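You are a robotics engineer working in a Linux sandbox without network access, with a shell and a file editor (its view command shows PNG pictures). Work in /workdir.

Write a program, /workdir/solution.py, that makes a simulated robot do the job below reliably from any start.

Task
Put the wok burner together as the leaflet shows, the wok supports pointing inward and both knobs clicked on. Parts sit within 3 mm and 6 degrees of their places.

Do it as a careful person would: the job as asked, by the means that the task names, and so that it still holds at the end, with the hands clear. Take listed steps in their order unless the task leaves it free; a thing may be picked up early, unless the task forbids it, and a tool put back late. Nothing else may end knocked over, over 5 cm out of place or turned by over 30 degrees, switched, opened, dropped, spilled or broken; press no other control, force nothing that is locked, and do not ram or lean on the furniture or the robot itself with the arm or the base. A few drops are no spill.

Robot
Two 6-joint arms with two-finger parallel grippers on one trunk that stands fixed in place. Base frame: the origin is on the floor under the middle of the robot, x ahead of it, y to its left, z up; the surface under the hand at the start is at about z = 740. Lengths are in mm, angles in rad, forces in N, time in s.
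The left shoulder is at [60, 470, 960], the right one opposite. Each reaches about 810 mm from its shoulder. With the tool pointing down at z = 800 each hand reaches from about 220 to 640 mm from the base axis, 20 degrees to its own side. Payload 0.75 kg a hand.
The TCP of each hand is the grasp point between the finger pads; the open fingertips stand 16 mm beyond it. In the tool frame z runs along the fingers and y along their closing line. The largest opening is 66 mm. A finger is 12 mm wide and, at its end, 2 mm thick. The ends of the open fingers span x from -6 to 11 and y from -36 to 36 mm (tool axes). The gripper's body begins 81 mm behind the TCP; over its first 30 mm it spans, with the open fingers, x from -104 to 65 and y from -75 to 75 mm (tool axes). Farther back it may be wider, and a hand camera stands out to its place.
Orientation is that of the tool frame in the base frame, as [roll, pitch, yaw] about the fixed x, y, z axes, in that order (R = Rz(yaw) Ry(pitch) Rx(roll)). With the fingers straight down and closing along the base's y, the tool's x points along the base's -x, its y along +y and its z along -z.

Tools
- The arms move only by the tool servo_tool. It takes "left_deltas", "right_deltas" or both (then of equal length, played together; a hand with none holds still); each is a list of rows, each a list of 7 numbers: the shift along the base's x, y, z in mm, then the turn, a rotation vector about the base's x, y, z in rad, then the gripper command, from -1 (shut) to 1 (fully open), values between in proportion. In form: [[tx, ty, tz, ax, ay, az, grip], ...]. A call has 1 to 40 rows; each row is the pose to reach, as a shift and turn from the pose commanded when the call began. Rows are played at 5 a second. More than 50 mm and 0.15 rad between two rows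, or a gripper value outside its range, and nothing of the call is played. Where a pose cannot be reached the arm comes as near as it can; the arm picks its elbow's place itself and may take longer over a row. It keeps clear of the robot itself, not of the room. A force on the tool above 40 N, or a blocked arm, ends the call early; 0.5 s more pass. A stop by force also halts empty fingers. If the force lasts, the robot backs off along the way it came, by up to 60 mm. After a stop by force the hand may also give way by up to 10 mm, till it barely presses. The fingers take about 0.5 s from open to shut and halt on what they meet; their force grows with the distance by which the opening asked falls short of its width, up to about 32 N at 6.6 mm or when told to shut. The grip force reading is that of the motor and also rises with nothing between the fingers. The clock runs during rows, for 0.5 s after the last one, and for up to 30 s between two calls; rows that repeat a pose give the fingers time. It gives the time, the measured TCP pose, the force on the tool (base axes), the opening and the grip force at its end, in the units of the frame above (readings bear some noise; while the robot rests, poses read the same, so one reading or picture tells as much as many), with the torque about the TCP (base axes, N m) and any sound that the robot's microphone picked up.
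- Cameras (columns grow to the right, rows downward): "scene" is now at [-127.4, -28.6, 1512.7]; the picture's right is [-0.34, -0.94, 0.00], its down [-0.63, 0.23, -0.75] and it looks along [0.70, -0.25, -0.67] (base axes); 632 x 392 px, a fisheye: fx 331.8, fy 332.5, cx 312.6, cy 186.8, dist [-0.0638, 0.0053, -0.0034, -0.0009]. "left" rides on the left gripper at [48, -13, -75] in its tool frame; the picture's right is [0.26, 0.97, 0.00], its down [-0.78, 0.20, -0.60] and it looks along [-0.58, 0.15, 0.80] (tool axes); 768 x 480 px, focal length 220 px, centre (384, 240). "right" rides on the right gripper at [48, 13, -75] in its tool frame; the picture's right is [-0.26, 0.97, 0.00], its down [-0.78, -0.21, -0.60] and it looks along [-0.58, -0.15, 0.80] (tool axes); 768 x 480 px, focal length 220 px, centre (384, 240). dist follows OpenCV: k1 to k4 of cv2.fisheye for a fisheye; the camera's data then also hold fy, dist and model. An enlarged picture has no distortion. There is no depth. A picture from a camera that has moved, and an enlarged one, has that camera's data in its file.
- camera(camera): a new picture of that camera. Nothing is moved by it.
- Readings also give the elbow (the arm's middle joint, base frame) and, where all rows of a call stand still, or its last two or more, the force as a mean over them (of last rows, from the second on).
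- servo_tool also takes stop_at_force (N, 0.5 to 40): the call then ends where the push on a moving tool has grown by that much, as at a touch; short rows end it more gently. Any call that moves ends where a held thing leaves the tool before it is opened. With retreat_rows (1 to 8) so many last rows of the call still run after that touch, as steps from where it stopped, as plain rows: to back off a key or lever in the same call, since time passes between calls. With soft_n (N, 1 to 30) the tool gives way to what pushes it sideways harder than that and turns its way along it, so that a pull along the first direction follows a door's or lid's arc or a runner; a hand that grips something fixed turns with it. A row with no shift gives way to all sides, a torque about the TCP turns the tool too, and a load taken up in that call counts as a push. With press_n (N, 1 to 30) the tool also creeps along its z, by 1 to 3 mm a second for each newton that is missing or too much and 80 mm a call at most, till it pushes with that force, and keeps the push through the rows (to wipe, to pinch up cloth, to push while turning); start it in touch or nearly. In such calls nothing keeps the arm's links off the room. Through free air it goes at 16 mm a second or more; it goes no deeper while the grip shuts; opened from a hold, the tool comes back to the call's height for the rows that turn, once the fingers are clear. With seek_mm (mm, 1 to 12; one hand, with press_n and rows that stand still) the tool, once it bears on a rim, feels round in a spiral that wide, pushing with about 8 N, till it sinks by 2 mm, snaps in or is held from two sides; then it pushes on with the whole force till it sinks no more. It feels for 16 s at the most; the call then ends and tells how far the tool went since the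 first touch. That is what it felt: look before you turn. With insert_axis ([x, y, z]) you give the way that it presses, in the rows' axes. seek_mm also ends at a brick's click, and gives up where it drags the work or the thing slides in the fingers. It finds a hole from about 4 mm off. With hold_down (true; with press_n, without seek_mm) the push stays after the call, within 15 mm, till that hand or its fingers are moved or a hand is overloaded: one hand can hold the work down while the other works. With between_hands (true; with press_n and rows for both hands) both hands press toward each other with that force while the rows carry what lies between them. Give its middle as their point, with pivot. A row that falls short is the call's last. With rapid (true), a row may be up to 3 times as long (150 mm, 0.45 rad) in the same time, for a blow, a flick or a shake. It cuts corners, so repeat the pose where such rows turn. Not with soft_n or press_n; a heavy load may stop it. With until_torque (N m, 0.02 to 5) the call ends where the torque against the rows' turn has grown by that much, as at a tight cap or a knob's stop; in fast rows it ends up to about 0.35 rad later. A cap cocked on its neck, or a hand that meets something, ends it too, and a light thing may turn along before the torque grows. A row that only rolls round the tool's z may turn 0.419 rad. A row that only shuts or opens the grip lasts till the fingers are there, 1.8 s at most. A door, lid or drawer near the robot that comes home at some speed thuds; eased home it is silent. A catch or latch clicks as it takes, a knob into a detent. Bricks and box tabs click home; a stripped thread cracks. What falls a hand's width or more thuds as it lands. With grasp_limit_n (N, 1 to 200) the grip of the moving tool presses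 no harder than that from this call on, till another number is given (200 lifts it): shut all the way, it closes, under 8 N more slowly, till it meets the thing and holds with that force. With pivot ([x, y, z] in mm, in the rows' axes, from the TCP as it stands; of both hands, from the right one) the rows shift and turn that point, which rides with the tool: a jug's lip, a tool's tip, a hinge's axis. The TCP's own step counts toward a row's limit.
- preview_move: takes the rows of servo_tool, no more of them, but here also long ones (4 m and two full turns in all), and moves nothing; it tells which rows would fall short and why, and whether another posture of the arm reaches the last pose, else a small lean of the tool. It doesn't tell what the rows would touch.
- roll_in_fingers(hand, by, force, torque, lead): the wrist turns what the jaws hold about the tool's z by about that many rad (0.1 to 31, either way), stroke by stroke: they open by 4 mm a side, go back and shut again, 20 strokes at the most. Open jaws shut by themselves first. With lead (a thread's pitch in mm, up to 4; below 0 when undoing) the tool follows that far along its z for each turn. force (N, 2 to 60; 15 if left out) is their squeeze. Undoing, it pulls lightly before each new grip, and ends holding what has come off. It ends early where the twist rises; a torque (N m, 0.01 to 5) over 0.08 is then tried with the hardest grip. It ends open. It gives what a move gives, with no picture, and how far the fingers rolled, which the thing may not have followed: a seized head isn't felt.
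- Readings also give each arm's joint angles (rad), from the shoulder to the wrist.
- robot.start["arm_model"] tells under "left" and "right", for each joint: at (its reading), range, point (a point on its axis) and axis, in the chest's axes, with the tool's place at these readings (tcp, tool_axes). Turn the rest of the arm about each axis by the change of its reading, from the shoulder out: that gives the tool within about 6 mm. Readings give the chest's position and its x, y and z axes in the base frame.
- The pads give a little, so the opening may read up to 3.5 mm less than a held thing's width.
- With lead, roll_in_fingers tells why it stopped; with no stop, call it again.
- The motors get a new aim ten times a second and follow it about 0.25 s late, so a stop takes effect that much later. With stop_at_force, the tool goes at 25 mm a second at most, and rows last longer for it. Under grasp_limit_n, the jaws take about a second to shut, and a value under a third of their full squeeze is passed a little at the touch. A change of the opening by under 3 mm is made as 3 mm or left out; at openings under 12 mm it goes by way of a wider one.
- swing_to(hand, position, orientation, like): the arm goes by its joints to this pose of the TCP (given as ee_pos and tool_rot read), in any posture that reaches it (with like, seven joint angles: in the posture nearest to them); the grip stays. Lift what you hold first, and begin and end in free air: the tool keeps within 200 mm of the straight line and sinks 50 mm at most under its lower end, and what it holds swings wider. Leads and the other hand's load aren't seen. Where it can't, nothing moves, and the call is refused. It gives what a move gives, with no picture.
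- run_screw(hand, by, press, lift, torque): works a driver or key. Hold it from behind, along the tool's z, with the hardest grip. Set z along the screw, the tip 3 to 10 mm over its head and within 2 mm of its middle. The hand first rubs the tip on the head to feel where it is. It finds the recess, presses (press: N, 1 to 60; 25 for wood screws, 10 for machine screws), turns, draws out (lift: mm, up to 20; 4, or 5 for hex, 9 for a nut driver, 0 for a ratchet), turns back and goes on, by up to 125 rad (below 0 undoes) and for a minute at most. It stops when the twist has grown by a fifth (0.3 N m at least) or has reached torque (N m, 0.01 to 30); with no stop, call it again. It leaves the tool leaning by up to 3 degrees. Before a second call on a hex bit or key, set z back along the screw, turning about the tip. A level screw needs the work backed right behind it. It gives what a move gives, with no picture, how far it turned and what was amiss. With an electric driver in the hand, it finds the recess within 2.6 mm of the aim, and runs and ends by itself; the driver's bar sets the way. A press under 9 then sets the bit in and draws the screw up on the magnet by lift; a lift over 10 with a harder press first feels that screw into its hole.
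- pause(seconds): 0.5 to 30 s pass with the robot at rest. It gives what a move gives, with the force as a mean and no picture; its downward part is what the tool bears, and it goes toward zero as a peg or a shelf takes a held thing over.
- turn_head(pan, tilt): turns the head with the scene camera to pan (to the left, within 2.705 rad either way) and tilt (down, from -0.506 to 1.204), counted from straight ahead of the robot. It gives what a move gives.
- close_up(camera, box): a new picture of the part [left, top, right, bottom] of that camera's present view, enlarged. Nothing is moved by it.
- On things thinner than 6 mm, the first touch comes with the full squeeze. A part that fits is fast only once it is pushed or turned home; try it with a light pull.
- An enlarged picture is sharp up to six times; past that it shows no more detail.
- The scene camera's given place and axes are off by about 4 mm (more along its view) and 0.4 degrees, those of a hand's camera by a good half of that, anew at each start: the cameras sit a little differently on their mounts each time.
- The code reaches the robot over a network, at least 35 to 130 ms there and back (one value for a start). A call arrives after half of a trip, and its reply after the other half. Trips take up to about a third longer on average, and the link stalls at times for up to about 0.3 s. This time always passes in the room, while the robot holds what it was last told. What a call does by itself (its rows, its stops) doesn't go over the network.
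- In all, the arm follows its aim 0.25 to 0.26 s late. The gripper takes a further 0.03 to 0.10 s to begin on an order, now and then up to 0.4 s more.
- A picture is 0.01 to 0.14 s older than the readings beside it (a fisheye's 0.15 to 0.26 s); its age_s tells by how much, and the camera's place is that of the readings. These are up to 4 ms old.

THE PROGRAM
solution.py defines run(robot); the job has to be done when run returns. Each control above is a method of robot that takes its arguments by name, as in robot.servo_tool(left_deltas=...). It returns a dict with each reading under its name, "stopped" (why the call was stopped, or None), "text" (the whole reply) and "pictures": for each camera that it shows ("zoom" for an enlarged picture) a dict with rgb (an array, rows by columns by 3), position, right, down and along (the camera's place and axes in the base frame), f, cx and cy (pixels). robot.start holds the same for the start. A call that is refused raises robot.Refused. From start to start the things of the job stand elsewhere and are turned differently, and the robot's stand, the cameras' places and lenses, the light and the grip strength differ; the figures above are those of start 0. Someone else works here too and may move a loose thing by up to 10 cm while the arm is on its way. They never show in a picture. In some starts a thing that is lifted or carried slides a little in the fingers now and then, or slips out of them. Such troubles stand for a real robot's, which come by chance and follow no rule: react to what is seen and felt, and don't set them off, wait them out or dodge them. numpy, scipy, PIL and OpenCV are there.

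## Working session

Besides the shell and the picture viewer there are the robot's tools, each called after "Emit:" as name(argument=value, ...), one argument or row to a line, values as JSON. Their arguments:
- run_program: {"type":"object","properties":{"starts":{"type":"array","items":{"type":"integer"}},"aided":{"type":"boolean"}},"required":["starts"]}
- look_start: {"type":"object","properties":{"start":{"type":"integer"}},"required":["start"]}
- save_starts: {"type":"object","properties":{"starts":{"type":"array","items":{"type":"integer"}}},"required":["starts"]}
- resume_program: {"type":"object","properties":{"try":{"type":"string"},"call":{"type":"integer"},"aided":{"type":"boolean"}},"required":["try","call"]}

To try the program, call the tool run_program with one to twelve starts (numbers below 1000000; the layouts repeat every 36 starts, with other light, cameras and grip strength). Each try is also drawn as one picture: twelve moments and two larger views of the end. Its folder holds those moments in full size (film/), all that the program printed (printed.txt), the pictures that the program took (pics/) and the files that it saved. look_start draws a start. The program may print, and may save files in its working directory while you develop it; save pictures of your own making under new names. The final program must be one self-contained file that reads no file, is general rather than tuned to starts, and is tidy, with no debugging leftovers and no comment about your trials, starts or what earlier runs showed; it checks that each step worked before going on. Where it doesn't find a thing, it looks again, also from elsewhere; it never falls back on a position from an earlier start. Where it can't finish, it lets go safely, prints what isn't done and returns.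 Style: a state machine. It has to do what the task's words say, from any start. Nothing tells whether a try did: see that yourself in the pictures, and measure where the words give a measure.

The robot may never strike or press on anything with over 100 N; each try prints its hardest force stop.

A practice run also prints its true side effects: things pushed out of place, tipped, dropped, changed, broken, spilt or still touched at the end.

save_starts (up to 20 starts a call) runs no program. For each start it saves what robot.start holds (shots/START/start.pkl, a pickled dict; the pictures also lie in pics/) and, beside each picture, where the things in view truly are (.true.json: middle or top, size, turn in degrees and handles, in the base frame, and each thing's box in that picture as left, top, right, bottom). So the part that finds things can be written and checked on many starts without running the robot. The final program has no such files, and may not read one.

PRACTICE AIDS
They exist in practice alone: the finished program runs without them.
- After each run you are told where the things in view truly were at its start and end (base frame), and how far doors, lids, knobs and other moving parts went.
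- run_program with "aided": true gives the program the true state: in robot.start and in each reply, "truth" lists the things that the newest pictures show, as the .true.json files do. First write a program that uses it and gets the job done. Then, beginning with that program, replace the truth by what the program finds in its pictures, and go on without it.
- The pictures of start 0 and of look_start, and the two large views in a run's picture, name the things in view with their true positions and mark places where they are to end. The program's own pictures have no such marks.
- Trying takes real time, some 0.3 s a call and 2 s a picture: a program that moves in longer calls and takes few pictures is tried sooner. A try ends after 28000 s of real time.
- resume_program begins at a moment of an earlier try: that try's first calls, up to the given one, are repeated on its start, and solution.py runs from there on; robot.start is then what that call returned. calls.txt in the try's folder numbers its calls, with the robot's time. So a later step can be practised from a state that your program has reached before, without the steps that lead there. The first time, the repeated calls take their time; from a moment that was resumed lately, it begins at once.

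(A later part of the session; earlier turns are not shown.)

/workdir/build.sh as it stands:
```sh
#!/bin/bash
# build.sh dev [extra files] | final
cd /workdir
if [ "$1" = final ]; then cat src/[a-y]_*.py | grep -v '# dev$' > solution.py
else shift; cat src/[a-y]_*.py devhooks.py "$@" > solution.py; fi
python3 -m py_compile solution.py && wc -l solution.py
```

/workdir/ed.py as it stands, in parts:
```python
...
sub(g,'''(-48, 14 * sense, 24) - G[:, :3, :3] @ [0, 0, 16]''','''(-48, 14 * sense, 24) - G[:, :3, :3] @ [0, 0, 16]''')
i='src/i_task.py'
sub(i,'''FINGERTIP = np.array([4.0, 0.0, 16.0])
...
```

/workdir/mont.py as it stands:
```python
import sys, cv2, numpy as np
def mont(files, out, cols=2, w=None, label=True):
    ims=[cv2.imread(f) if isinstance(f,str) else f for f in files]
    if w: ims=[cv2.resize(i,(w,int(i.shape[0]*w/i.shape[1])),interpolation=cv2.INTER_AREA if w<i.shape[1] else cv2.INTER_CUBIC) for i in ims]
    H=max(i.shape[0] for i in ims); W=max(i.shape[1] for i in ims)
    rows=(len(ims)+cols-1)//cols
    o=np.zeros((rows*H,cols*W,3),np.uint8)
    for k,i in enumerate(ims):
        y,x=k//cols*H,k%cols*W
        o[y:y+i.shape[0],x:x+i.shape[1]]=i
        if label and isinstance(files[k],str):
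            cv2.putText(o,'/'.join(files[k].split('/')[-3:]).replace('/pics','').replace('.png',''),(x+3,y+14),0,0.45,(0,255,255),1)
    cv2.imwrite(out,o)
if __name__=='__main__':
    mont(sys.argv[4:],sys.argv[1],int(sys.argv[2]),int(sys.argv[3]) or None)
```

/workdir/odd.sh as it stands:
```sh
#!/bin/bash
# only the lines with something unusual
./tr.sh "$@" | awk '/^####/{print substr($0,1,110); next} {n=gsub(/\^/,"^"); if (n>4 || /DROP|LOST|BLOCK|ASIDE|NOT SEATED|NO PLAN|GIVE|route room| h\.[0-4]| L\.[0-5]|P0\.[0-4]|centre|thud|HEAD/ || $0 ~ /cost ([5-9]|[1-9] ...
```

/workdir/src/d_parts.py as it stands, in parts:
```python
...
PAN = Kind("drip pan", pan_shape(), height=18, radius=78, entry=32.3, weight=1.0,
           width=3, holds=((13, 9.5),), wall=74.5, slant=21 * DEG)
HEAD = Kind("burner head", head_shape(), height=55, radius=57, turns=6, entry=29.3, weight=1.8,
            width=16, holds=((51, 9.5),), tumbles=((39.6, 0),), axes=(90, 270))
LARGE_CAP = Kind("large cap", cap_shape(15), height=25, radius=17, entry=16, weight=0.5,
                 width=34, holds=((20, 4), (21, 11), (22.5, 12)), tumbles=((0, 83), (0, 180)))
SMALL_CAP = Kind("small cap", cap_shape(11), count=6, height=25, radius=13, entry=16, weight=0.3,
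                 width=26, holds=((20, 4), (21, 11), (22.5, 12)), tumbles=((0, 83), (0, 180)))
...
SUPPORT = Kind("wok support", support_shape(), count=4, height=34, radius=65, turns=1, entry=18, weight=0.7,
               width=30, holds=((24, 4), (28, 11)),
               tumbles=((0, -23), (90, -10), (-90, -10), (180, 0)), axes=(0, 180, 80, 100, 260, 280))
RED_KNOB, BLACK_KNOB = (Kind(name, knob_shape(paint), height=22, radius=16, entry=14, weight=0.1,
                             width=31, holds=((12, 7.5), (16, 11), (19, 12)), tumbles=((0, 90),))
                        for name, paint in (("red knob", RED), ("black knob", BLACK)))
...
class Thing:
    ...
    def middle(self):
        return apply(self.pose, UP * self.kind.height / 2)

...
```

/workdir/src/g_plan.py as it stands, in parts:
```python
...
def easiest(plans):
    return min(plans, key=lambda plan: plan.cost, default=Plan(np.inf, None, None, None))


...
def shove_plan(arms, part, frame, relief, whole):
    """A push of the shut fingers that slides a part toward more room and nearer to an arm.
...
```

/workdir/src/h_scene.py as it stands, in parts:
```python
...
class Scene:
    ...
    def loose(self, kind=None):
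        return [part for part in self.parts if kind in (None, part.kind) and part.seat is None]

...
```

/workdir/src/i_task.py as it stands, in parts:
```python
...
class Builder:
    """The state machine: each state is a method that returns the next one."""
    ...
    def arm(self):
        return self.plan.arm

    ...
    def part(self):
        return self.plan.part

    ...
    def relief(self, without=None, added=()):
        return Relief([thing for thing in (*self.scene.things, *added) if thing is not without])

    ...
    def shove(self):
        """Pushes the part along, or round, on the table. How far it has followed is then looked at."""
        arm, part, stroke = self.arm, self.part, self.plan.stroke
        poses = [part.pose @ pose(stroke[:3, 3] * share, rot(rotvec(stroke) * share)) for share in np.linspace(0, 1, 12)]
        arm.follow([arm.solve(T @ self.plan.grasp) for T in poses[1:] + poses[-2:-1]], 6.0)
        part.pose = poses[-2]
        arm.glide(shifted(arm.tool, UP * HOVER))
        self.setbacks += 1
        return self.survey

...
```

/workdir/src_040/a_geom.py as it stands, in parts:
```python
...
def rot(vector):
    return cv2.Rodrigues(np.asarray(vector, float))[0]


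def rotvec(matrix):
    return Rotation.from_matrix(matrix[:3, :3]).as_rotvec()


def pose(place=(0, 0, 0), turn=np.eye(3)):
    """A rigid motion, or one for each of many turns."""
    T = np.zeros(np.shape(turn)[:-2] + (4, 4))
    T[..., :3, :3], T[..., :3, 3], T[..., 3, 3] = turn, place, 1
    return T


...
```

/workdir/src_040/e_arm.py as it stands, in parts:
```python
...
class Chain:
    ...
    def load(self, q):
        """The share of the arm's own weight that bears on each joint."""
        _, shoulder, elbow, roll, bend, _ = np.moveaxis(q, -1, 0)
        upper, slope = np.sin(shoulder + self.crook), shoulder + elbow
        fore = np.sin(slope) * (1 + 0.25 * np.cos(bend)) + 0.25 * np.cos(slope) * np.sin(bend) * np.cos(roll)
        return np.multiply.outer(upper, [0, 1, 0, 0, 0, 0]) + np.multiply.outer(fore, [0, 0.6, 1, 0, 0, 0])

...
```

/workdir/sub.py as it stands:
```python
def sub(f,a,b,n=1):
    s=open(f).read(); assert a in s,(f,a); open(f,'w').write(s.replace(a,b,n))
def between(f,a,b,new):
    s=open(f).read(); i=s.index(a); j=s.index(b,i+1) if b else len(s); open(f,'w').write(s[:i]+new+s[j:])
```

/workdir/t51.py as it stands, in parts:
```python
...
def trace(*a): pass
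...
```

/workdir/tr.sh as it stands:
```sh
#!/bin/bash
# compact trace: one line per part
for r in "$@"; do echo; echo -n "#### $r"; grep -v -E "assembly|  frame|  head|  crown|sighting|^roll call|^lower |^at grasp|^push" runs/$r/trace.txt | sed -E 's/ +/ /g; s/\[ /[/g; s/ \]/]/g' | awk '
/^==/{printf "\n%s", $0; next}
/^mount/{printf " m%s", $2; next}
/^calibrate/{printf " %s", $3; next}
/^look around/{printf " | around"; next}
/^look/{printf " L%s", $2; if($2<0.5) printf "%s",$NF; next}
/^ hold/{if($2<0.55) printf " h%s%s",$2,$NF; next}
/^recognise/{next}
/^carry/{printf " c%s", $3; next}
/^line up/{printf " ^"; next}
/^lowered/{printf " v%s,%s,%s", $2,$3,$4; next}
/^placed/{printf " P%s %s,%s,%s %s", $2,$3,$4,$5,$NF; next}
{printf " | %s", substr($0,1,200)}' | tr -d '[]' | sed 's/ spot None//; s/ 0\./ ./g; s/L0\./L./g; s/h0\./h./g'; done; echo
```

```bash
cd /workdir && cat src/h_scene.py | cut -c1-160; cat src/e_arm.py | cut -c1-160
```

```text
# ---------------------------------------------------------------- what stands where

WORKTOP = np.array([[-222.0, -540.0], [460.0, 540.0]])        # its corners, seen from the frame
STANDING = spread(5, 0.3, 0.2, 5)
PAINTED = {BLACK: (HEAD, SUPPORT, BLACK_KNOB), BRASS: (LARGE_CAP, SMALL_CAP), RED: (RED_KNOB,)}

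Sighting = collections.namedtuple("Sighting", "quality thing")


def settle(view, kind, T, screens, covariance=STANDING):
    """Fits a thing that lies about at T, and tells how well it fits."""
    thing = Thing(kind, T)
    match = fit(view, [thing.body], thing.middle, covariance, (8, 4, 2.5, 1.5), screens)
    shift = (apply(match.motion, thing.middle) - thing.middle) * [1, 1, 0]
    thing.pose = twist(thing.middle, shift, UP * yaw_of(match.motion)) @ T
    return Sighting(match.quality, thing)


def seek(view, kind, place, span, yaws, screens, rest=np.eye(4), covariance=STANDING):
    """The best sighting of a kind of thing within span of a place."""
    poses = [upright(*place[:2], TABLE, yaw) @ rest for yaw in yaws]
    return settle(view, kind, scan(view, kind.shape, poses, span, max(3, span / 12))[0], screens, covariance)


def recognise(view, kind, place, span, rests, screens, covariance=STANDING):
    """The best sighting of a kind of thing near a place, in any of the rests and at any turn."""
    sightings = []
    for rest in rests:
        yaws = kind.yaws(10 * DEG) if abs(rest[2, 2]) > 0.98 else HEADINGS[::2]
        for group in np.array_split(yaws, len(yaws) // 12 + 1):
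            sightings.append(seek(view, kind, place, span, group, screens, rest, covariance))
    return best_of(sightings)


def prop_up(view, sighting, screens):
    """A poor sighting of a large part, or a clearly better one in which it lies askew on other things."""
    quality, thing = sighting
    kind, rough, sightings = thing.kind, [], []
    if quality > 0.8 or kind.radius < 50:
        return sighting
    for tilt, axis, lift in itertools.product((8, 17, 26), spin(HEADINGS[::6], 2)[..., 0], (0, RAIL_TOP)):
        T = twist(thing.middle, 0, axis * tilt * DEG) @ thing.pose
        rough.append(scan(view, kind.shape, [shifted(T, UP * (TABLE + lift - kind.heights(T)[0]))], 40, 4))
    for T, _ in sorted(rough, key=lambda found: -found[1])[:10]:
        other = Thing(kind, T)
        match = fit(view, [other.body], other.middle, spread(6, 8, 5, 5), (8, 4, 2.5, 1.5), screens)
        other.pose = match.motion @ T
        sight, gap = other.middle - view.eye, kind.heights(other.pose)[0] - TABLE
        if gap < 12:                      # the table tells its distance better than its size does
            other.pose = shifted(other.pose, -sight * gap / sight[2])
        sightings.append(Sighting(match.quality, other))
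    best = best_of(sightings)
    trace("  prop up", kind.name, quality, best.quality, best.thing.middle, best.thing.tilt / DEG, kind.heights(best.thing.pose)[0] - TABLE)  # dev
    show("prop", view, [best.thing.body], screens)  # dev
    return best if best.quality > max(quality + 0.1, 0.55) else sighting


class Scene:
    def __init__(self, robot):
        self.robot = robot
        self.platform = Thing(PLATFORM, upright(0, 0, TABLE))
        self.frame = self.leaflet = self.room = self.lens = None
        self.parts = []
        self.fallen = set()               # the kinds of which a part may have fallen over

    @property
    def things(self):
        return [thing for thing in (self.frame, self.leaflet, self.room, self.platform, *self.parts) if thing]

    def seated(self, kind):
        return [part for part in self.parts if part.kind is kind and part.seat is not None]

    def loose(self, kind=None):
        return [part for part in self.parts if kind in (None, part.kind) and part.seat is None]

    def missing(self, kind):
        return kind.count - len(self.seated(kind)) - len(self.loose(kind))

    @property
    def lacking(self):
        return [kind for kind in STEPS if self.missing(kind)]

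    def screens(self, *without):
        """The bodies that may hide something."""
        bodies = [thing.body for thing in self.things if thing not in (self.room, self.platform, *without)]
        return bodies + [(PLATFORM.shape, shifted(self.platform.pose, (-7, 0, -6)))]

    def on_worktop(self, points):
        local = apply(inv(self.frame.pose), points)[..., :2]
        return ((local > WORKTOP[0]) & (local < WORKTOP[1])).all(-1)

    def picture(self, points=None):
        """A picture of the scene camera, enlarged to take in the points if there are any."""
        if points is None:
            picture = self.robot.camera(camera="scene")["pictures"]["scene"]
            view = self.lens = View(picture, (1, 1, 1))
        else:
            picture = self.robot.close_up(camera="scene", box=enlargement(self.lens, points))["pictures"]["zoom"]
            view = View(picture, (1, 1, 1))
            view.screen([thing.body for thing in (self.leaflet,) if thing])
        middle = (420, -50) if points is None else np.mean(points, 0)
        return View(picture, table_colour(view, middle, 190))

    def find_frame(self):
        """Finds the frame and the leaflet behind it. What is on the frame goes with it."""
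        view = self.picture()
        poses = [upright(450, y, TABLE, yaw) for y in (-250, 0, 250) for yaw in np.arange(-40, 50, 10) * DEG]
        rough = Thing(FRAME, scan(view, FRAME.shape, poses, 220, 12)[0])
        view = self.picture(rough.bounds(50))
        mounted = [part for part in self.parts if part.seat is not None]
        screens = [(part.kind.shape, rough.pose @ inv(self.frame.pose) @ part.pose) for part in mounted]
        quarters = [rough.pose @ upright(0, 0, 0, k * math.pi / 2) for k in range(4)]
        frame = best_of(settle(view, FRAME, T, screens) for T in quarters).thing
        quality, frame = settle(view, FRAME, frame.pose, screens)
        trace("frame", quality, frame.pose[:2, 3], yaw_of(frame.pose) / DEG)  # dev
        if quality < 0.35:
            return False
        for part in mounted:
            part.pose = frame.pose @ inv(self.frame.pose) @ part.pose
        self.frame, self.room = frame, Thing(SURROUNDINGS, frame.pose)
        guess = frame.pose @ pose((260, 0, 0))
        view = self.picture(apply(guess, list(itertools.product((-40, 140), (-310, 310), (0, 280)))))
        yaws = yaw_of(guess) + np.arange(-9, 10, 3) * DEG
        self.leaflet = seek(view, LEAFLET, guess[:, 3], 110, yaws, [frame.body]).thing
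        trace("leaflet", 0.5, (inv(frame.pose) @ self.leaflet.pose)[:2, 3], yaw_of(self.leaflet.pose) / DEG)  # dev
        show("leaflet", view, [self.leaflet.body, frame.body])  # dev
        return True

    def unchanged(self):
        """Whether one picture still shows the frame and each loose part where they were."""
        view = self.picture()
        scores = [scan(view, thing.kind.shape, [thing.pose], 9, 3)[1] for thing in (self.frame, *self.loose())]
        trace("roll call", np.array(scores) * 100)  # dev
        if scores[0] < 0.1:
            self.find_frame()
        return min(scores) > 0.1

    def twists(self, parts):
        """By what angle the scene camera shows each part that is on the frame turned from its believed pose."""
        view = self.picture(self.frame.bounds(0))
        frame = settle(view, FRAME, self.frame.pose, self.screens(self.frame)).thing
        view.pose = self.frame.pose @ inv(frame.pose) @ view.pose
        matches = [fit(view, [part.body], part.pose[:3, 3], spread(1.5, 1, 0.5, 5), (6, 3, 1.5), self.screens(part))
                   for part in parts]
        trace("twists", np.array([(*part.middle[:2], match.quality * 100, (yaw_of(match.motion @ part.pose)) / DEG) for part, match in zip(parts, matches)]).rav
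        show("review", view, [(part.kind.shape, match.motion @ part.pose) for part, match in zip(parts, matches)], self.screens(*parts))  # dev
        return [yaw_of(match.motion) if match.quality > 0.3 else 0.0 for match in matches]

    def survey(self):
        """Finds the loose parts anew. Those that the scene camera cannot see are believed to be where they were."""
        before = self.loose()
        self.parts = [part for part in self.parts if part not in before]
        views = [self.picture(apply(self.frame.pose, grid((-222, 400), (y - 220, y + 220), (0, 50))))
                 for y in (-330, 330, 0)]
        for view in views:
            self.take_stock(view)
            show("survey", view, [thing.body for thing in self.parts + [self.frame]])  # dev
        for part in before:
            counts = [len(Contour(self.lens, [part.body], screens).points) for screens in (self.screens(), ())]
            if self.missing(part.kind) and counts[0] < 0.6 * counts[1] and self.is_free(part):
                self.parts.append(part)
        if self.fallen and not self.fallen.issuperset(self.lacking):      # what falls may knock others over
            self.fallen.update(self.lacking)
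            for view in views:
                self.take_stock(view)
                show("survey", view, [thing.body for thing in self.parts + [self.frame]])  # dev

    def is_free(self, part):
        """Whether no other part is known to stand in its place."""
        return all(norm(part.middle - other.middle) > 22 for other in self.loose())

    def take_stock(self, view, in_front=()):
        """Adds the missing parts that the view shows on the worktop."""
        def likeliest(sightings):
            return max(sightings, key=lambda sighting: sighting.quality + 0.05 * sighting.thing.stands)

        def however_it_lies(sighting):
            kind = sighting.thing.kind
            return prop_up(view, sighting, screens) if kind in self.fallen and self.missing(kind) else sighting

        def identify(kind, place):
            rests, span = kind.rests if kind in self.fallen else kind.rests[:1], 55 if kind is HEAD else 15
            return however_it_lies(likeliest(recognise(view, kind, place, span, [rest], screens) for rest in rests))

        def note(sighting):
            quality, part = sighting
            whole = in_front or view.shows(view.project(part.bounds(0))).all()
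            trace("  sighting", part.kind.name, quality, part.middle, part.pose[2, :3], bool(whole))  # dev
            clear = quality > (0.4 if part.kind.shape.faint else 0.6)
            if clear and whole and self.missing(part.kind) and self.on_worktop(part.middle) and self.is_free(part):
                self.parts.append(part)
                screens.append(part.body)
                view.screen([part.body])

        screens = [*in_front, *self.screens()]
        view.screen(screens)
        places = apply(self.frame.pose, grid(range(-140, 400, 120), range(-480, 481, 120), [0]))
        places = places[view.shows(view.project(places))]
        for kind in (RING, PAN):
            if self.missing(kind) and len(places):
                rough = [scan(view, kind.shape, [pose(place)], 88, 8) for place in places]
                rough = sorted(rough, key=lambda found: -found[1])[:4]
                note(likeliest(however_it_lies(settle(view, kind, T, screens)) for T, _ in rough))
        pixels = np.stack(np.meshgrid(*map(np.arange, view.size)), -1)
        places = view.on_plane(pixels, TABLE + 15)
        depths = (places - view.eye) @ view.pose[:3, 2]
        for paint, kinds in PAINTED.items():
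            blobs = (view.map(paint, 1.0) > 0.5) & self.on_worktop(places) & (depths > 0)
            for _ in range(14):
                if not any(self.missing(kind) for kind in kinds):
                    break
                unexplained = (blobs & (view.clear > 0.5)).astype(np.uint8)
                girth = cv2.distanceTransform(unexplained, cv2.DIST_L2, 3) * depths / view.f
                peak = np.unravel_index(girth.argmax(), girth.shape)
                if girth[peak] < 4.5:
                    break
                note(likeliest(identify(kind, places[peak]) for kind in kinds))
                blobs &= np.linalg.norm(places - places[peak], axis=2) > 20


# ---------------------------------------------------------------- the arms

SIDES = ("left", "right")

# How far a joint trails its command (rad): by its own weight, by friction, and by friction under that weight.
SAG = np.array([0, 19.5, 7.0, 0, 0, 0]) * 1e-3
FRICTION = np.array([3.0, 8.0, 6.5, 2.5, 4.5, 3.0]) * 1e-3
DRAG = np.array([0, 10.0, 1.5, 0, 0, 0]) * 1e-3
STIFFNESS = np.array([40, 120, 250, 15, 37, 8]) * 1e3            # N mm per rad
UNSTRAINED = np.array([1, 0.3, 0.5, 1, 1, 1])                    # the share of the friction that may stay wound up
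LEEWAY = np.array([150, 35, 100, 150, 120, 150]) * 1e-3          # rad to keep from the joints' limits

# How wrong the six joints (rad) and the arm's foot (mm) may be read, and how that drifts at rest and on the move.
MISREADING = np.array([0.015, 0.009, 0.009, 0.042, 0.032, 0.042, 8, 8, 3])
CREEP = np.repeat([0.0005, 0.001, 0.35], 3)
DRIFT = np.repeat([0.002, 0.003, 0.7], 3)


def spin(angle, axis):
    """Rotation matrices about x, y or z (axis 0, 1 or 2) for an array of angles."""
    i, j = (axis + 1) % 3, (axis + 2) % 3
    R = np.zeros(np.shape(angle) + (3, 3))
    R[..., axis, axis] = 1
    R[..., i, i] = R[..., j, j] = np.cos(angle)
    R[..., j, i] = np.sin(angle)
    R[..., i, j] = -R[..., j, i]
    return R


def tool_turn(heading, lean, slant=0.0):
    """Fingers down, leaning toward the heading; the camera looks that way from behind them."""
    return spin(heading, 2) @ spin(slant, 0) @ spin(math.pi - np.asarray(lean), 1)


class Chain:
    """An arm's geometry. Joints: waist, shoulder, elbow, forearm roll, wrist bend, tool roll."""

    def __init__(self, start, side):
        model = start["arm_model"][side]
        points = np.array(model["point"]) + start["chest position"]
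        upper = points[3] - points[1]
        self.shoulder = points[1]
        self.upper, self.fore = norm(upper), norm(points[5] - points[3])
        self.hand = norm(np.array(model["tcp"]) + start["chest position"] - points[5])
        self.crook = angle_between(upper, UP) - model["at"][1]
        self.limits = np.array(model["range"])[[0, 1, 3, 4, 5, 6]]

    def _links(self, q):
        q = np.moveaxis(q, -1, 0)
        waist = spin(q[0], 2)
        elbow = self.shoulder + (waist @ spin(q[1] + self.crook, 1))[..., 2] * self.upper
        fore = waist @ spin(q[1] + q[2], 1)
        wrist = elbow + fore[..., 2] * self.fore
        rolled = fore @ spin(q[3], 2)
        R = rolled @ spin(q[4], 1) @ spin(q[5], 2)
        axes = UP, waist[..., 1], waist[..., 1], fore[..., 2], rolled[..., 1], R[..., 2]
        return pose(wrist + R[..., 2] * self.hand, R), axes, (self.shoulder, self.shoulder, elbow, wrist, wrist, wrist)

    def forward(self, q):
        return self._links(q)[0]

    def jacobian(self, q, point):
        """The shift of a point that rides with the tool, and its turn, for each joint."""
        axes, pivots = map(np.array, self._links(q)[1:])
        return np.vstack([np.cross(axes, point - pivots).T, axes.T])

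    def load(self, q):
        """The share of the arm's own weight that bears on each joint."""
        _, shoulder, elbow, roll, bend, _ = np.moveaxis(q, -1, 0)
        upper, slope = np.sin(shoulder + self.crook), shoulder + elbow
        fore = np.sin(slope) * (1 + 0.25 * np.cos(bend)) + 0.25 * np.cos(slope) * np.sin(bend) * np.cos(roll)
        return np.multiply.outer(upper, [0, 1, 0, 0, 0, 0]) + np.multiply.outer(fore, [0, 0.6, 1, 0, 0, 0])

    def inverse(self, T):
        """Joints for one pose or many, and the millimetres of reach that are left."""
        R = T[..., :3, :3]
        x, y, z = np.moveaxis(T[..., :3, 3] - R[..., 2] * self.hand - self.shoulder, -1, 0)
        wanted = np.sqrt(x * x + y * y + z * z)
        far = np.clip(wanted, 40, self.upper + self.fore - 2)
        rise = np.arctan2(np.hypot(x, y), z)
        upper = rise - np.arccos((far ** 2 + self.upper ** 2 - self.fore ** 2) / (2 * far * self.upper))
        fore = rise + np.arccos((far ** 2 + self.fore ** 2 - self.upper ** 2) / (2 * far * self.fore))
        waist, shoulder = np.arctan2(y, x), upper - self.crook
        W = np.swapaxes(spin(waist, 2) @ spin(fore, 1), -1, -2) @ R
        q = [waist, shoulder, fore - shoulder, np.arctan2(W[..., 1, 2], W[..., 0, 2]),
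             np.arccos(np.clip(W[..., 2, 2], -1, 1)), np.arctan2(W[..., 2, 1], -W[..., 2, 0])]
        return np.stack(q, -1), self.upper + self.fore - wanted


class Blocked(Exception):
    """A move ended early, or far from its aim."""


class Arm:
    """Moves one arm by its joints, leading each by its lag, and keeps track of how its readings err."""

    def __init__(self, robot, side):
        self.robot, self.side = robot, side
        self.chain = Chain(robot.start, side)
        self.heard = ""
        self.note(robot.start)
        self.command = self.joints
        self.opening = 66.0                           # as commanded
        self.way = np.zeros(6)                        # the sense in which each joint moved last
        self.burden = 0.0, np.zeros(3)                # the weight that it bears, and where (tool axes)
        self.trim = np.zeros(6)                       # lag beyond the usual, with this burden
        self.errors = np.zeros(6)                     # true minus read joint angles
        self.offset = np.zeros(3)                     # the same for the place of its foot
        self.doubt = np.diag(MISREADING ** 2)         # the covariance of both
        self.shunned = []                             # postures in which it was blocked
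        self.home = pose((260, self.chain.shoulder[1] * 1.02, 1040), tool_turn(0, 10 * DEG))
        self.parked = False

    def note(self, reply):
        turn = Rotation.from_euler("xyz", reply[self.side + "_tool_rot"]).as_matrix()
        self.read = pose(reply[self.side + "_ee_pos"], turn)
        self.gap = reply[self.side + "_finger_gap"]
        self.force = np.array(reply[self.side + "_force"])
        self.flipped = reply[self.side + "_joint angles"][5] < 0
        self.heard += reply["text"]

    @property
    def joints(self):
        return self.chain.inverse(self.read)[0]

    @property
    def tool(self):
        """Where the tool is believed to be."""
        return self.tool_at(self.joints)

    def tool_at(self, q):
        return shifted(self.chain.forward(q + self.errors), self.offset)

    def solve(self, T):
        return self.chain.inverse(shifted(T, -self.offset))[0] - self.errors

    def jacobian(self, point):
        """The shift of a point that rides with the tool, and its turn, for each joint and each shift of the foot."""
        return np.c_[self.chain.jacobian(self.joints + self.errors, point - self.offset), np.eye(6)[:, :3]]

    def strain(self, T):
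        """A cost that grows near the end of the reach, a joint's limit or a straight wrist."""
        q, spare = self.chain.inverse(shifted(T, -self.offset))
        q -= self.errors
        room = (np.minimum(q - self.chain.limits[:, 0], self.chain.limits[:, 1] - q) / LEEWAY).min(-1)
        bend = q[..., 4]
        cost = (3 * ramp(spare, 45, 10) ** 2 + 3 * ramp(bend, 0.65, 0.25) ** 2 + 3 * ramp(room, 3.3, 1) ** 2
                + 0.25 * q[..., 3] ** 2 + 0.12 * q[..., 5] ** 2 + 8 * ramp(bend, 0.25, 0.14) + 8 * ramp(room, 1, 0.35))
        for posture in self.shunned:
            cost = cost + 5 * (np.abs(q - posture).max(-1) < 0.2)
        return np.where((spare > 5) & (bend > 0.14) & (room > 0.35) & (np.abs(q[..., 3]) < 1.9), cost, np.inf)

    def overload(self, T, weight):
        """A cost that grows as the shoulder nears the most that it can lift."""
        reach = np.linalg.norm(T[..., :2, 3] - self.chain.shoulder[:2], axis=-1)
        load = self.chain.load(self.chain.inverse(T)[0])[..., 1] + weight * reach / 3000
        return 12 * np.maximum((load - 1.72) / 0.18, 0) ** 3

    def bear(self, weight, point=np.zeros(3)):
        self.burden, self.trim = (weight, point), np.zeros(6)

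    def lag(self, q, way):
        load, (weight, point) = self.chain.load(q), self.burden
        droop = self.chain.jacobian(q, apply(self.chain.forward(q), point))[2] * weight / STIFFNESS
        return way * (FRICTION + DRAG * np.abs(load)) - SAG * load + droop + self.trim

    def heed(self, reply):
        """Takes in the reply to a move."""
        self.note(reply)
        trace_reply(self, reply)  # dev
        if "commanded pose is now the measured one" in reply["text"]:
            self.command, self.way = self.joints, np.zeros(6)
        if reply["stopped"] or "out of reach" in reply["text"]:
            raise Blocked(reply["stopped"] or "out of reach")

    def swing(self, T):
        """Swings through free air to a pose as read, after which the commanded pose is known."""
        angles = Rotation.from_matrix(T[:3, :3]).as_euler("xyz")
        q = self.chain.inverse(T)[0]
        reply = self.robot.swing_to(hand=self.side, position=T[:3, 3].tolist(), orientation=angles.tolist(),
                                    like=np.insert(q, 2, 0).tolist())
        self.command, self.way = q, np.zeros(6)
        self.heed(reply)

    def swing_home(self):
        self.swing(self.home)
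        self.parked = True

    def retreat(self):
        """Rises clear of whatever has stopped it, and swings, after which it knows its command again."""
        self.shunned.append(self.joints)
        self.trim, self.doubt = np.zeros(6), self.doubt + np.diag((MISREADING / 3) ** 2)
        if self.flipped:
            return self.swing(self.home)
        with contextlib.suppress(Blocked):
            self.glide(shifted(self.tool, UP * 60), 8.0)
        try:
            self.swing(self.chain.forward(self.joints - [0, 0.06, 0, 0, 0, 0]))
        except self.robot.Refused:
            self.swing(self.home)

    def rows_between(self, a, b):
        """Joint positions after a, up to b, no farther apart than two rows may be."""
        A, B = self.chain.forward(a), self.chain.forward(b)
        if norm(B[:3, 3] - A[:3, 3]) < 48 and norm(rotvec(B @ inv(A))) < 0.145:
            return [b]
        return self.rows_between(a, (a + b) / 2) + self.rows_between((a + b) / 2, b)

    def play(self, commands):
        """Plays joint commands, one a row."""
        grip = float(np.clip(self.opening / 33 - 1, -1, 1))
        path = [q for a, b in zip([self.command, *commands], commands) for q in self.rows_between(a, b)]
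        self.parked = False
        while path:
            origin, rows = self.chain.forward(self.command), []
            while path and len(rows) < 40 and (not rows or norm(rows[-1][3:6]) < 2.4):
                self.command = path.pop(0)
                T = self.chain.forward(self.command)
                rows.append([*(T[:3, 3] - origin[:3, 3]).tolist(), *rotvec(T @ inv(origin)).tolist(), grip])
            self.heed(self.robot.servo_tool(**{self.side + "_deltas": rows}))

    def track(self, aims):
        """Leads the joints through the aims, and tells by how much they fell short of the last."""
        start = reached = self.joints
        command, commands = self.command, []
        for aim in aims:
            moving = np.abs(aim - reached) > 0.0005
            self.way = np.where(moving, np.sign(aim - reached), self.way)
            reached = np.where(moving, aim, reached)
            command = np.where(reached != start, reached + self.lag(reached, self.way), command)
            commands.append(command)
        self.play(commands)
        log_move(self, start, reached, len(aims))  # dev
        return reached - self.joints

    def follow(self, corners, speed=40.0):
        """Goes through the given joint positions at about speed millimetres a row, easing off and in."""
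        corners = [self.joints, *corners]
        dense = [corners[0]]
        for a, b in zip(corners, corners[1:]):
            count = int(np.abs(b - a).max() / 0.03) + 1
            dense += [a + (b - a) * (k + 1) / count for k in range(count)]
        poses = self.chain.forward(np.array(dense))
        steps = [max(norm(B[:3, 3] - A[:3, 3]), 330 * norm(rotvec(B @ inv(A))), 130 * np.abs(b - a).max())
                 for A, B, a, b in zip(poses, poses[1:], dense, dense[1:])]
        length = np.cumsum([0, *steps])
        for count in itertools.count(1):
            paces = np.minimum(1, 0.3 * np.minimum(np.arange(count, 0, -1), np.arange(1, count + 1)))
            if paces.sum() * speed >= length[-1]:
                break
        marks = np.cumsum(paces) / paces.sum() * length[-1]
        self.track(np.array([np.interp(marks, length, column) for column in np.array(dense).T]).T)
        if norm(self.read[:3, 3] - poses[-1][:3, 3]) > 20 or self.flipped:
            raise Blocked("fell short")

    def line(self, start, end):
        """Joint positions along a straight move of the tool. Where the wrist would straighten, it stays as it is."""
        turn, shift = rotvec(end @ inv(start)), end[:3, 3] - start[:3, 3]
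        count = int(max(norm(shift) / 8, norm(turn) / 0.04)) + 1
        path, stiff = [self.solve(start)], False
        for share in (np.arange(count) + 1) / count:
            q = self.solve(twist(start[:3, 3], shift * share, turn * share) @ start)
            stiff = stiff or q[4] < min(0.1, path[-1][4])
            path.append(np.clip(np.r_[q[:3], path[-1][3:]] if stiff else q, *(self.chain.limits + [0.005, -0.005]).T))
        return path

    def glide(self, goal, speed=10.0):
        self.follow(self.line(self.tool, goal), speed)

    def nudge(self, goal, pace=2.0, free=False):
        """A short, slow move. One through free air also shows how much the joints lag."""
        start, aim = self.joints, self.solve(goal)
        count = int(norm(goal[:3, 3] - self.tool[:3, 3]) / pace) + 1
        short = self.track([start + (aim - start) * (k + 1) / count for k in range(count)])
        if free:
            self.trim = np.clip(self.trim + 0.3 * np.clip(short, -0.012, 0.012), -0.008, 0.008)

    def push(self, force, point, rows=4):
        """Adds a force (N, base axes) at a point to what the tool exerts."""
        step = self.jacobian(point)[:3, :6].T @ force / STIFFNESS
        self.play([self.command + step * (k + 1) / rows for k in range(rows)])

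    def ease(self):
        """Takes any push off the tool, without moving it."""
        q = self.joints
        self.play([np.clip(self.command, q + self.lag(q, -UNSTRAINED), q + self.lag(q, UNSTRAINED))])

    def fingers(self, opening, rows=3):
        self.opening = opening
        self.play([self.command] * rows)
```

```bash
cd /workdir && python3 - <<'E'
from sub import *
sub('src/i_task.py','''        poses = [part.pose @ pose(stroke[:3, 3] * share, rot(rotvec(stroke) * share)) for share in np.linspace(0, 1, 12)]
''','''        poses = [part.pose @ pose(stroke[:3, 3] * k / 11, rot(rotvec(stroke) * k / 11)) for k in range(12)]
''')
E
cat > exp8.py <<'E'
# shove experiment
_choose = Builder.choose; _run = run; _TODO = []
def choose(self):
    if _TODO:
        kind = _TODO.pop(0)
        if kind is None: return self.finish
        frame = self.scene.frame
        trace("#### parts", [(p.kind.name, p.middle.round().tolist()) for p in self.scene.loose(kind)])
        t = time.time()
        plan = easiest(shove_plan(self.arms, part, frame, self.relief(part), self.relief()) for part in self.scene.loose(kind)[:2])
        self.setbacks = 0
        if np.isfinite(plan.cost):
            self.plan = plan
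            trace("== SHOVE", kind.name, plan.arm.side, plan.part.pose[:2, 3], "cost", plan.cost, "stroke", plan.part.pose[:3, :3] @ plan.stroke[:3, 3], "secs", time.time() - t)
            return self.approach
        trace("== NO SHOVE", kind.name)
        return self.choose
    return _choose(self)
Builder.choose = choose
def run(robot):
    truth = robot.start["truth"]
    things = truth if isinstance(truth, list) else [t for v in truth.values() for t in v]
    pan = next(t for t in things if t["name"] == "enamel drip pan")
    c = pan.get("centre") or pan.get("middle")
    trace("pan", c)
    if not (abs(c[0] - PX) < 3 and abs(c[1] - PY) < 3):
        _TODO.extend([SMALL_CAP, SUPPORT, RED_KNOB, LARGE_CAP, HEAD, PAN, None])
    _run(robot)
E
ls shots | tr '\n' ' '; python3 - <<'E'
import json,glob
for f in glob.glob('/workdir/shots/27/pics/*scene*.true.json')+glob.glob('/workdir/shots/27/*scene*.true.json'):
    t=json.load(open(f)); t=t if isinstance(t,list) else [x for v in t.values() if isinstance(v,list) for x in v]
    print([x for x in t if 'pan' in x.get('name','')])
E
```

```text
0 1 10 11 12 13 14 15 16 17 18 19 2 20 21 22 23 24 25 26 27 28 29 3 30 31 4 5 6 7 8 9 [{'name': 'enamel drip pan', 'centre': [598.0, -363.0, 749.0], 'size': [156.0, 156.0, 18.0], 'yaw': -87.0, 'tilt': 0, 'foot_top_z': [740.0, 758.0], 'box': [292, 111, 339, 146]}]
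```

```bash
cd /workdir && sed -i 's/abs(c\[0\] - PX) < 3 and abs(c\[1\] - PY) < 3/abs(c[0] - 598) < 20 and abs(c[1] + 363) < 20/' exp8.py && ./build.sh dev exp8.py
```

```text
2465 solution.py
```

Emit:
run_program(
  starts=[2007,2008,2009],
  aided=true,
)

```text
start 2007: the program ran to its end; ended at 1213 s after 641 calls; force stops 0; side effects: none; picture: runs/043_start2007/film.png
truly, at the start (base frame, mm): enamel drip pan middle [598.0, -363.0, 749.0], turned -87.0 degrees; burner head middle [423.0, 54.0, 767.0], turned -107.0 degrees; small flame cap middle [439.0, -362.0, 752.0], turned -161.0 degrees; small flame cap middle [400.0, -427.0, 752.0], turned -110.0 degrees; small flame cap middle [383.0, -530.0, 752.0], turned -134.0 degrees; small flame cap middle [668.0, -534.0, 752.0], turned -94.0 degrees; small flame cap middle [597.0, -484.0, 752.0], turned 133.0 degrees; small flame cap middle [446.0, -519.0, 752.0], turned 161.0 degrees; large flame cap middle [484.0, -582.0, 752.0], turned 46.0 degrees; wind ring middle [646.0, 139.0, 770.0], turned 0.0 degrees; wok support middle [596.0, -591.0, 757.0], turned -154.0 degrees; wok support middle [398.0, -614.0, 757.0], turned 89.0 degrees; wok support middle [712.0, 291.0, 757.0], turned 65.0 degrees; wok support middle [614.0, 299.0, 757.0], turned 44.0 degrees; red valve knob middle [457.0, 155.0, 751.0], turned 92.0 degrees; black valve knob middle [440.0, 227.0, 751.0], turned 110.0 degrees
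truly, at the end (base frame, mm): enamel drip pan middle [557.0, -146.0, 773.0], turned -42.0 degrees; burner head middle [556.0, -145.0, 794.0], turned -150.0 degrees; small flame cap middle [556.0, -99.0, 818.0], turned 173.0 degrees; small flame cap middle [555.0, -191.0, 818.0], turned 20.0 degrees; small flame cap middle [516.0, -168.0, 819.0], turned -63.0 degrees; small flame cap middle [595.0, -168.0, 818.0], turned -89.0 degrees; small flame cap middle [596.0, -122.0, 818.0], turned -131.0 degrees; small flame cap middle [516.0, -122.0, 819.0], turned 100.0 degrees; large flame cap middle [555.0, -145.0, 818.0], turned 155.0 degrees; wind ring middle [556.0, -145.0, 794.0], turned -50.0 degrees; wok support middle [628.0, -218.0, 827.0], turned -45.0 degrees; wok support middle [629.0, -72.0, 827.0], turned 45.0 degrees; wok support middle [484.0, -218.0, 827.0], turned -135.0 degrees; wok support middle [483.0, -72.0, 827.0], turned 135.0 degrees; red valve knob middle [432.0, -111.0, 782.0], turned -172.0 degrees; black valve knob middle [432.0, -179.0, 782.0], turned 39.0 degrees

start 2008: the program ran to its end; ended at 249 s after 97 calls; force stops 0; side effects: none; picture: runs/043_start2008/film.png
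truly, at the start (base frame, mm): enamel drip pan middle [555.0, -203.0, 749.0], turned -88.0 degrees; burner head middle [347.0, 246.0, 767.0], turned 124.0 degrees; small flame cap middle [353.0, -290.0, 752.0], turned 79.0 degrees; small flame cap middle [286.0, 10.0, 752.0], turned -22.0 degrees; small flame cap middle [287.0, 59.0, 752.0], turned 167.0 degrees; small flame cap middle [603.0, -59.0, 752.0], turned 58.0 degrees; small flame cap middle [521.0, -494.0, 752.0], turned 12.0 degrees; small flame cap middle [335.0, -189.0, 752.0], turned -105.0 degrees; large flame cap middle [370.0, -406.0, 752.0], turned -113.0 degrees; wind ring middle [541.0, 235.0, 770.0], turned -87.0 degrees; wok support middle [390.0, -209.0, 757.0], turned -76.0 degrees; wok support middle [549.0, -374.0, 757.0], turned -72.0 degrees; wok support middle [703.0, 328.0, 757.0], turned -164.0 degrees; wok support middle [562.0, 487.0, 757.0], turned -139.0 degrees; red valve knob middle [549.0, 409.0, 751.0], turned 178.0 degrees; black valve knob middle [405.0, 400.0, 751.0], turned -113.0 degrees
truly, at the end (base frame, mm): enamel drip pan middle [512.0, -188.0, 749.0], turned -89.0 degrees; burner head middle [338.0, 285.0, 767.0], turned 139.0 degrees; small flame cap middle [353.0, -290.0, 752.0], turned 79.0 degrees; small flame cap middle [286.0, 10.0, 752.0], turned -22.0 degrees; small flame cap middle [287.0, 59.0, 752.0], turned 167.0 degrees; small flame cap middle [603.0, -59.0, 752.0], turned 58.0 degrees; small flame cap middle [521.0, -494.0, 752.0], turned 12.0 degrees; small flame cap middle [300.0, -155.0, 752.0], turned -104.0 degrees; large flame cap middle [325.0, -414.0, 752.0], turned -114.0 degrees; wind ring middle [541.0, 235.0, 770.0], turned -87.0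 degrees; wok support middle [382.0, -224.0, 757.0], turned -58.0 degrees; wok support middle [549.0, -374.0, 757.0], turned -72.0 degrees; wok support middle [703.0, 328.0, 757.0], turned -164.0 degrees; wok support middle [562.0, 487.0, 757.0], turned -139.0 degrees; red valve knob middle [519.0, 372.0, 751.0], turned 180.0 degrees; black valve knob middle [405.0, 400.0, 751.0], turned -113.0 degrees
not done: 1 x drip pan
not done: 1 x burner head
not done: 1 x large cap
not done: 6 x small cap
not done: 1 x wind ring
not done: 4 x wok support
not done: 1 x red knob
not done: 1 x black knob

start 2009: the program ran to its end; ended at 249 s after 91 calls; force stops 0; side effects: none; picture: runs/043_start2009/film.png
truly, at the start (base frame, mm): enamel drip pan middle [653.0, -342.0, 749.0], turned -178.0 degrees; burner head middle [384.0, 260.0, 767.0], turned -87.0 degrees; small flame cap middle [327.0, 47.0, 752.0], turned 111.0 degrees; small flame cap middle [310.0, 149.0, 752.0], turned -167.0 degrees; small flame cap middle [534.0, -152.0, 752.0], turned -42.0 degrees; small flame cap middle [387.0, -141.0, 752.0], turned 45.0 degrees; small flame cap middle [352.0, -212.0, 752.0], turned -40.0 degrees; small flame cap middle [459.0, -324.0, 752.0], turned -171.0 degrees; large flame cap middle [379.0, -296.0, 752.0], turned 32.0 degrees; wind ring middle [590.0, 360.0, 770.0], turned 102.0 degrees; wok support middle [445.0, -122.0, 757.0], turned 93.0 degrees; wok support middle [471.0, -392.0, 757.0], turned 35.0 degrees; wok support middle [524.0, 520.0, 757.0], turned -82.0 degrees; wok support middle [447.0, 496.0, 757.0], turned -75.0 degrees; red valve knob middle [580.0, 217.0, 751.0], turned -161.0 degrees; black valve knob middle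 [421.0, 370.0, 751.0], turned 16.0 degrees
truly, at the end (base frame, mm): enamel drip pan middle [645.0, -384.0, 749.0], turned -176.0 degrees; burner head middle [415.0, 272.0, 767.0], turned -64.0 degrees; small flame cap middle [327.0, 47.0, 752.0], turned 111.0 degrees; small flame cap middle [310.0, 149.0, 752.0], turned -167.0 degrees; small flame cap middle [534.0, -152.0, 752.0], turned -42.0 degrees; small flame cap middle [387.0, -141.0, 752.0], turned 45.0 degrees; small flame cap middle [352.0, -212.0, 752.0], turned -40.0 degrees; small flame cap middle [473.0, -278.0, 752.0], turned -170.0 degrees; large flame cap middle [426.0, -283.0, 752.0], turned 32.0 degrees; wind ring middle [590.0, 360.0, 770.0], turned 102.0 degrees; wok support middle [445.0, -122.0, 757.0], turned 93.0 degrees; wok support middle [384.0, -333.0, 757.0], turned 14.0 degrees; wok support middle [524.0, 520.0, 757.0], turned -82.0 degrees; wok support middle [447.0, 496.0, 757.0], turned -75.0 degrees; red valve knob middle [573.0, 258.0, 751.0], turned -176.0 degrees; black valve knob middle [421.0, 370.0, 751.0], turned 16.0 degrees
not done: 1 x drip pan
not done: 1 x burner head
not done: 1 x large cap
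not done: 6 x small cap
not done: 1 x wind ring
not done: 4 x wok support
not done: 1 x red knob
not done: 1 x black knob
```

```bash
cd /workdir; W=520 ./odd.sh 043_start2007; ./tr.sh 043_start2007 | grep -v "stroke None" | cut -c1-300; ./tr.sh 043_start2008 043_start2009 | cut -c1-330
```

```text
#### 043_start2007 | pan 598.0, -363.0, 749.0 | frame .64 554.9 -144.5 .45 | leaflet .50 256.3 34.1 7.22 #1 m0
== wind ring left 642. 138.3 seat None spot 525.3 55.3 lean 27.50 cost 14.06 wind ring stroke None height 46.34 heading -85.51 L.80
== wind ring left 644.6 138.2 seat None spot 525.3 55.3 lean 27.50 cost 14.79 wind ring stroke None height 46.34 heading -80.84 L.78 L.80 | set down 1.1 -1.1 .3
== wind ring right 525.3 55.3 seat None spot 609.1 -424.1 lean 35.00 cost 11.49 wind ring stroke None height 46.54 heading 85.45 L.59 L.59 | set down 1.6 1.1 .7
== wok support left 716.4 309.2 seat None lean 40.00 cost 5.60 wok support stroke . . . height 29.29 heading -54.79 L.99 L1.00
== wok support left 716.2 305.5 seat None spot 374.4 -85.9 lean 40.00 cost 7.07 wok support stroke None height 21.70 heading -33.59 L.99 L.99 | set down -1.6 -0.6 -1.6

#### 043_start2007 | pan 598.0, -363.0, 749.0 | frame .64 554.9 -144.5 .45 | leaflet .50 256.3 34.1 7.22 #1 m0.99 .90 .84 m1.00 .88 .89
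== wok support left 716.4 309.2 seat None lean 40.00 cost 5.60 wok support stroke . . . height 29.29 heading -54.79 L.99 L1.00

#### 043_start2008 | pan 555.0, -203.0, 749.0 | frame .79 454.6 4.9 -0.13 | leaflet .50 240.4 10.9 -2.51 #1 m0.98 .87 .90 m0.99 .90 .85 | #### parts ('small cap', 333.0, -188.0, 752.0), ('small cap', 516.0, -490.0, 752.0), ('small cap', 351.0, -288.0, 752.0), ('small cap', 285.0, 10.0, 752.0), ('small cap', 286.0, 59.0, 752.0
== SHOVE small cap right 333.5 -188.1 cost 3.16 stroke -42.4 42.4 . secs 7.06 L.77 L.76 | #### parts ('wok support', 552.0, -395.0, 757.0), ('wok support', 393.0, -231.0, 757.0), ('wok support', 543.0, 469.0, 757.0), ('wok support', 676.0, 319.0, 757.0)
== SHOVE wok support right 393.5 -231.5 cost 2.34 stroke -0. -60. . secs 10.26 L.99 L.98 | #### parts ('red knob', 548.0, 407.0, 751.0)
== SHOVE red knob left 547.7 406.5 cost 2.80 stroke -42.4 -42.4 . secs 5.86 L.84 L.82 | #### parts ('large cap', 367.0, -403.0, 752.0)
== SHOVE large cap right 366.7 -403.3 cost 2.12 stroke -58. -15.5 . secs 6.59 L.90 L.86 | #### parts ('burner head', 346.0, 244.0, 768.0)
== SHOVE burner head left 346.2 244.4 cost 1.62 stroke . 60. . secs 8.19 L.95 L.95 | #### parts ('drip pan', 549.0, -201.0, 749.0)
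== SHOVE drip pan right 549.1 -201.4 cost 3.17 stroke -58. 15.5 . secs 1.77 L.86 L.87
#### 043_start2009 | pan 653.0, -342.0, 749.0 | frame .77 505.1 47.8 -0.10 | leaflet .50 245.5 -43.4 7.43 #1 m0.99 .88 .88 m0.99 .91 .87 | #### parts ('small cap', 459.0, -330.0, 752.0), ('small cap', 387.0, -147.0, 752.0), ('small cap', 352.0, -217.0, 752.0), ('small cap', 533.0, -159.0, 752.0), ('small cap', 309.0, 141.0, 752
== SHOVE small cap right 459.1 -330. cost 2.97 stroke 15.5 58. . secs 11.30 L.80 L.78 | #### parts ('wok support', 490.0, -383.0, 757.0), ('wok support', 443.0, -104.0, 757.0), ('wok support', 525.0, 484.0, 757.0), ('wok support', 451.0, 461.0, 757.0)
== SHOVE wok support right 490.5 -382.9 cost 2.12 stroke -58. -15.5 . secs 12.50 |  searched .03 .04 L.00#14 | LOST | #### parts ('red knob', 578.0, 208.0, 751.0)
== SHOVE red knob left 577.9 207.8 cost 5.17 stroke -30. 52. . secs 4.88 L.90 L.87 | #### parts ('large cap', 379.0, -301.0, 752.0)
== SHOVE large cap right 379.1 -301.3 cost 4.82 stroke 58. 15.5 . secs 4.42 L.83 L.79 | #### parts ('burner head', 383.0, 251.0, 768.0)
== SHOVE burner head left 382.6 250.6 cost 2.30 stroke 60. -0. . secs 3.48 L.94 L.95 | #### parts ('drip pan', 652.0, -348.0, 749.0)
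== SHOVE drip pan right 652.2 -348. cost 7.65 stroke -15.5 -58. . secs 4.13 L.81 L.74
```

```bash
cd /workdir && ls runs/043_start2009/v | head -24; python3 mont.py /workdir/v/m1.jpg 2 700 runs/043_start2009/v/01[1-7]_*.jpg; ./build.sh final; awk 'length>120 {print FILENAME": "FNR": "length}' solution.py; python3 chk.py; grep -n -i -E "trace|show\(|log_|debug|trial|start [0-9]|truth|open\(" solution.py
```

```text
001_leaflet.jpg
002_survey.jpg
003_survey.jpg
004_survey.jpg
005_calibrate.jpg
006_calibrate.jpg
007_calibrate.jpg
008_calibrate.jpg
009_look.jpg
010_look.jpg
011_survey.jpg
012_survey.jpg
013_survey.jpg
014_look.jpg
015_survey.jpg
016_survey.jpg
017_survey.jpg
018_look.jpg
019_look.jpg
020_survey.jpg
021_survey.jpg
022_survey.jpg
023_look.jpg
024_look.jpg
2340 solution.py
stored never read []
undefined set()
long []
```

View /workdir/v/m1.jpg

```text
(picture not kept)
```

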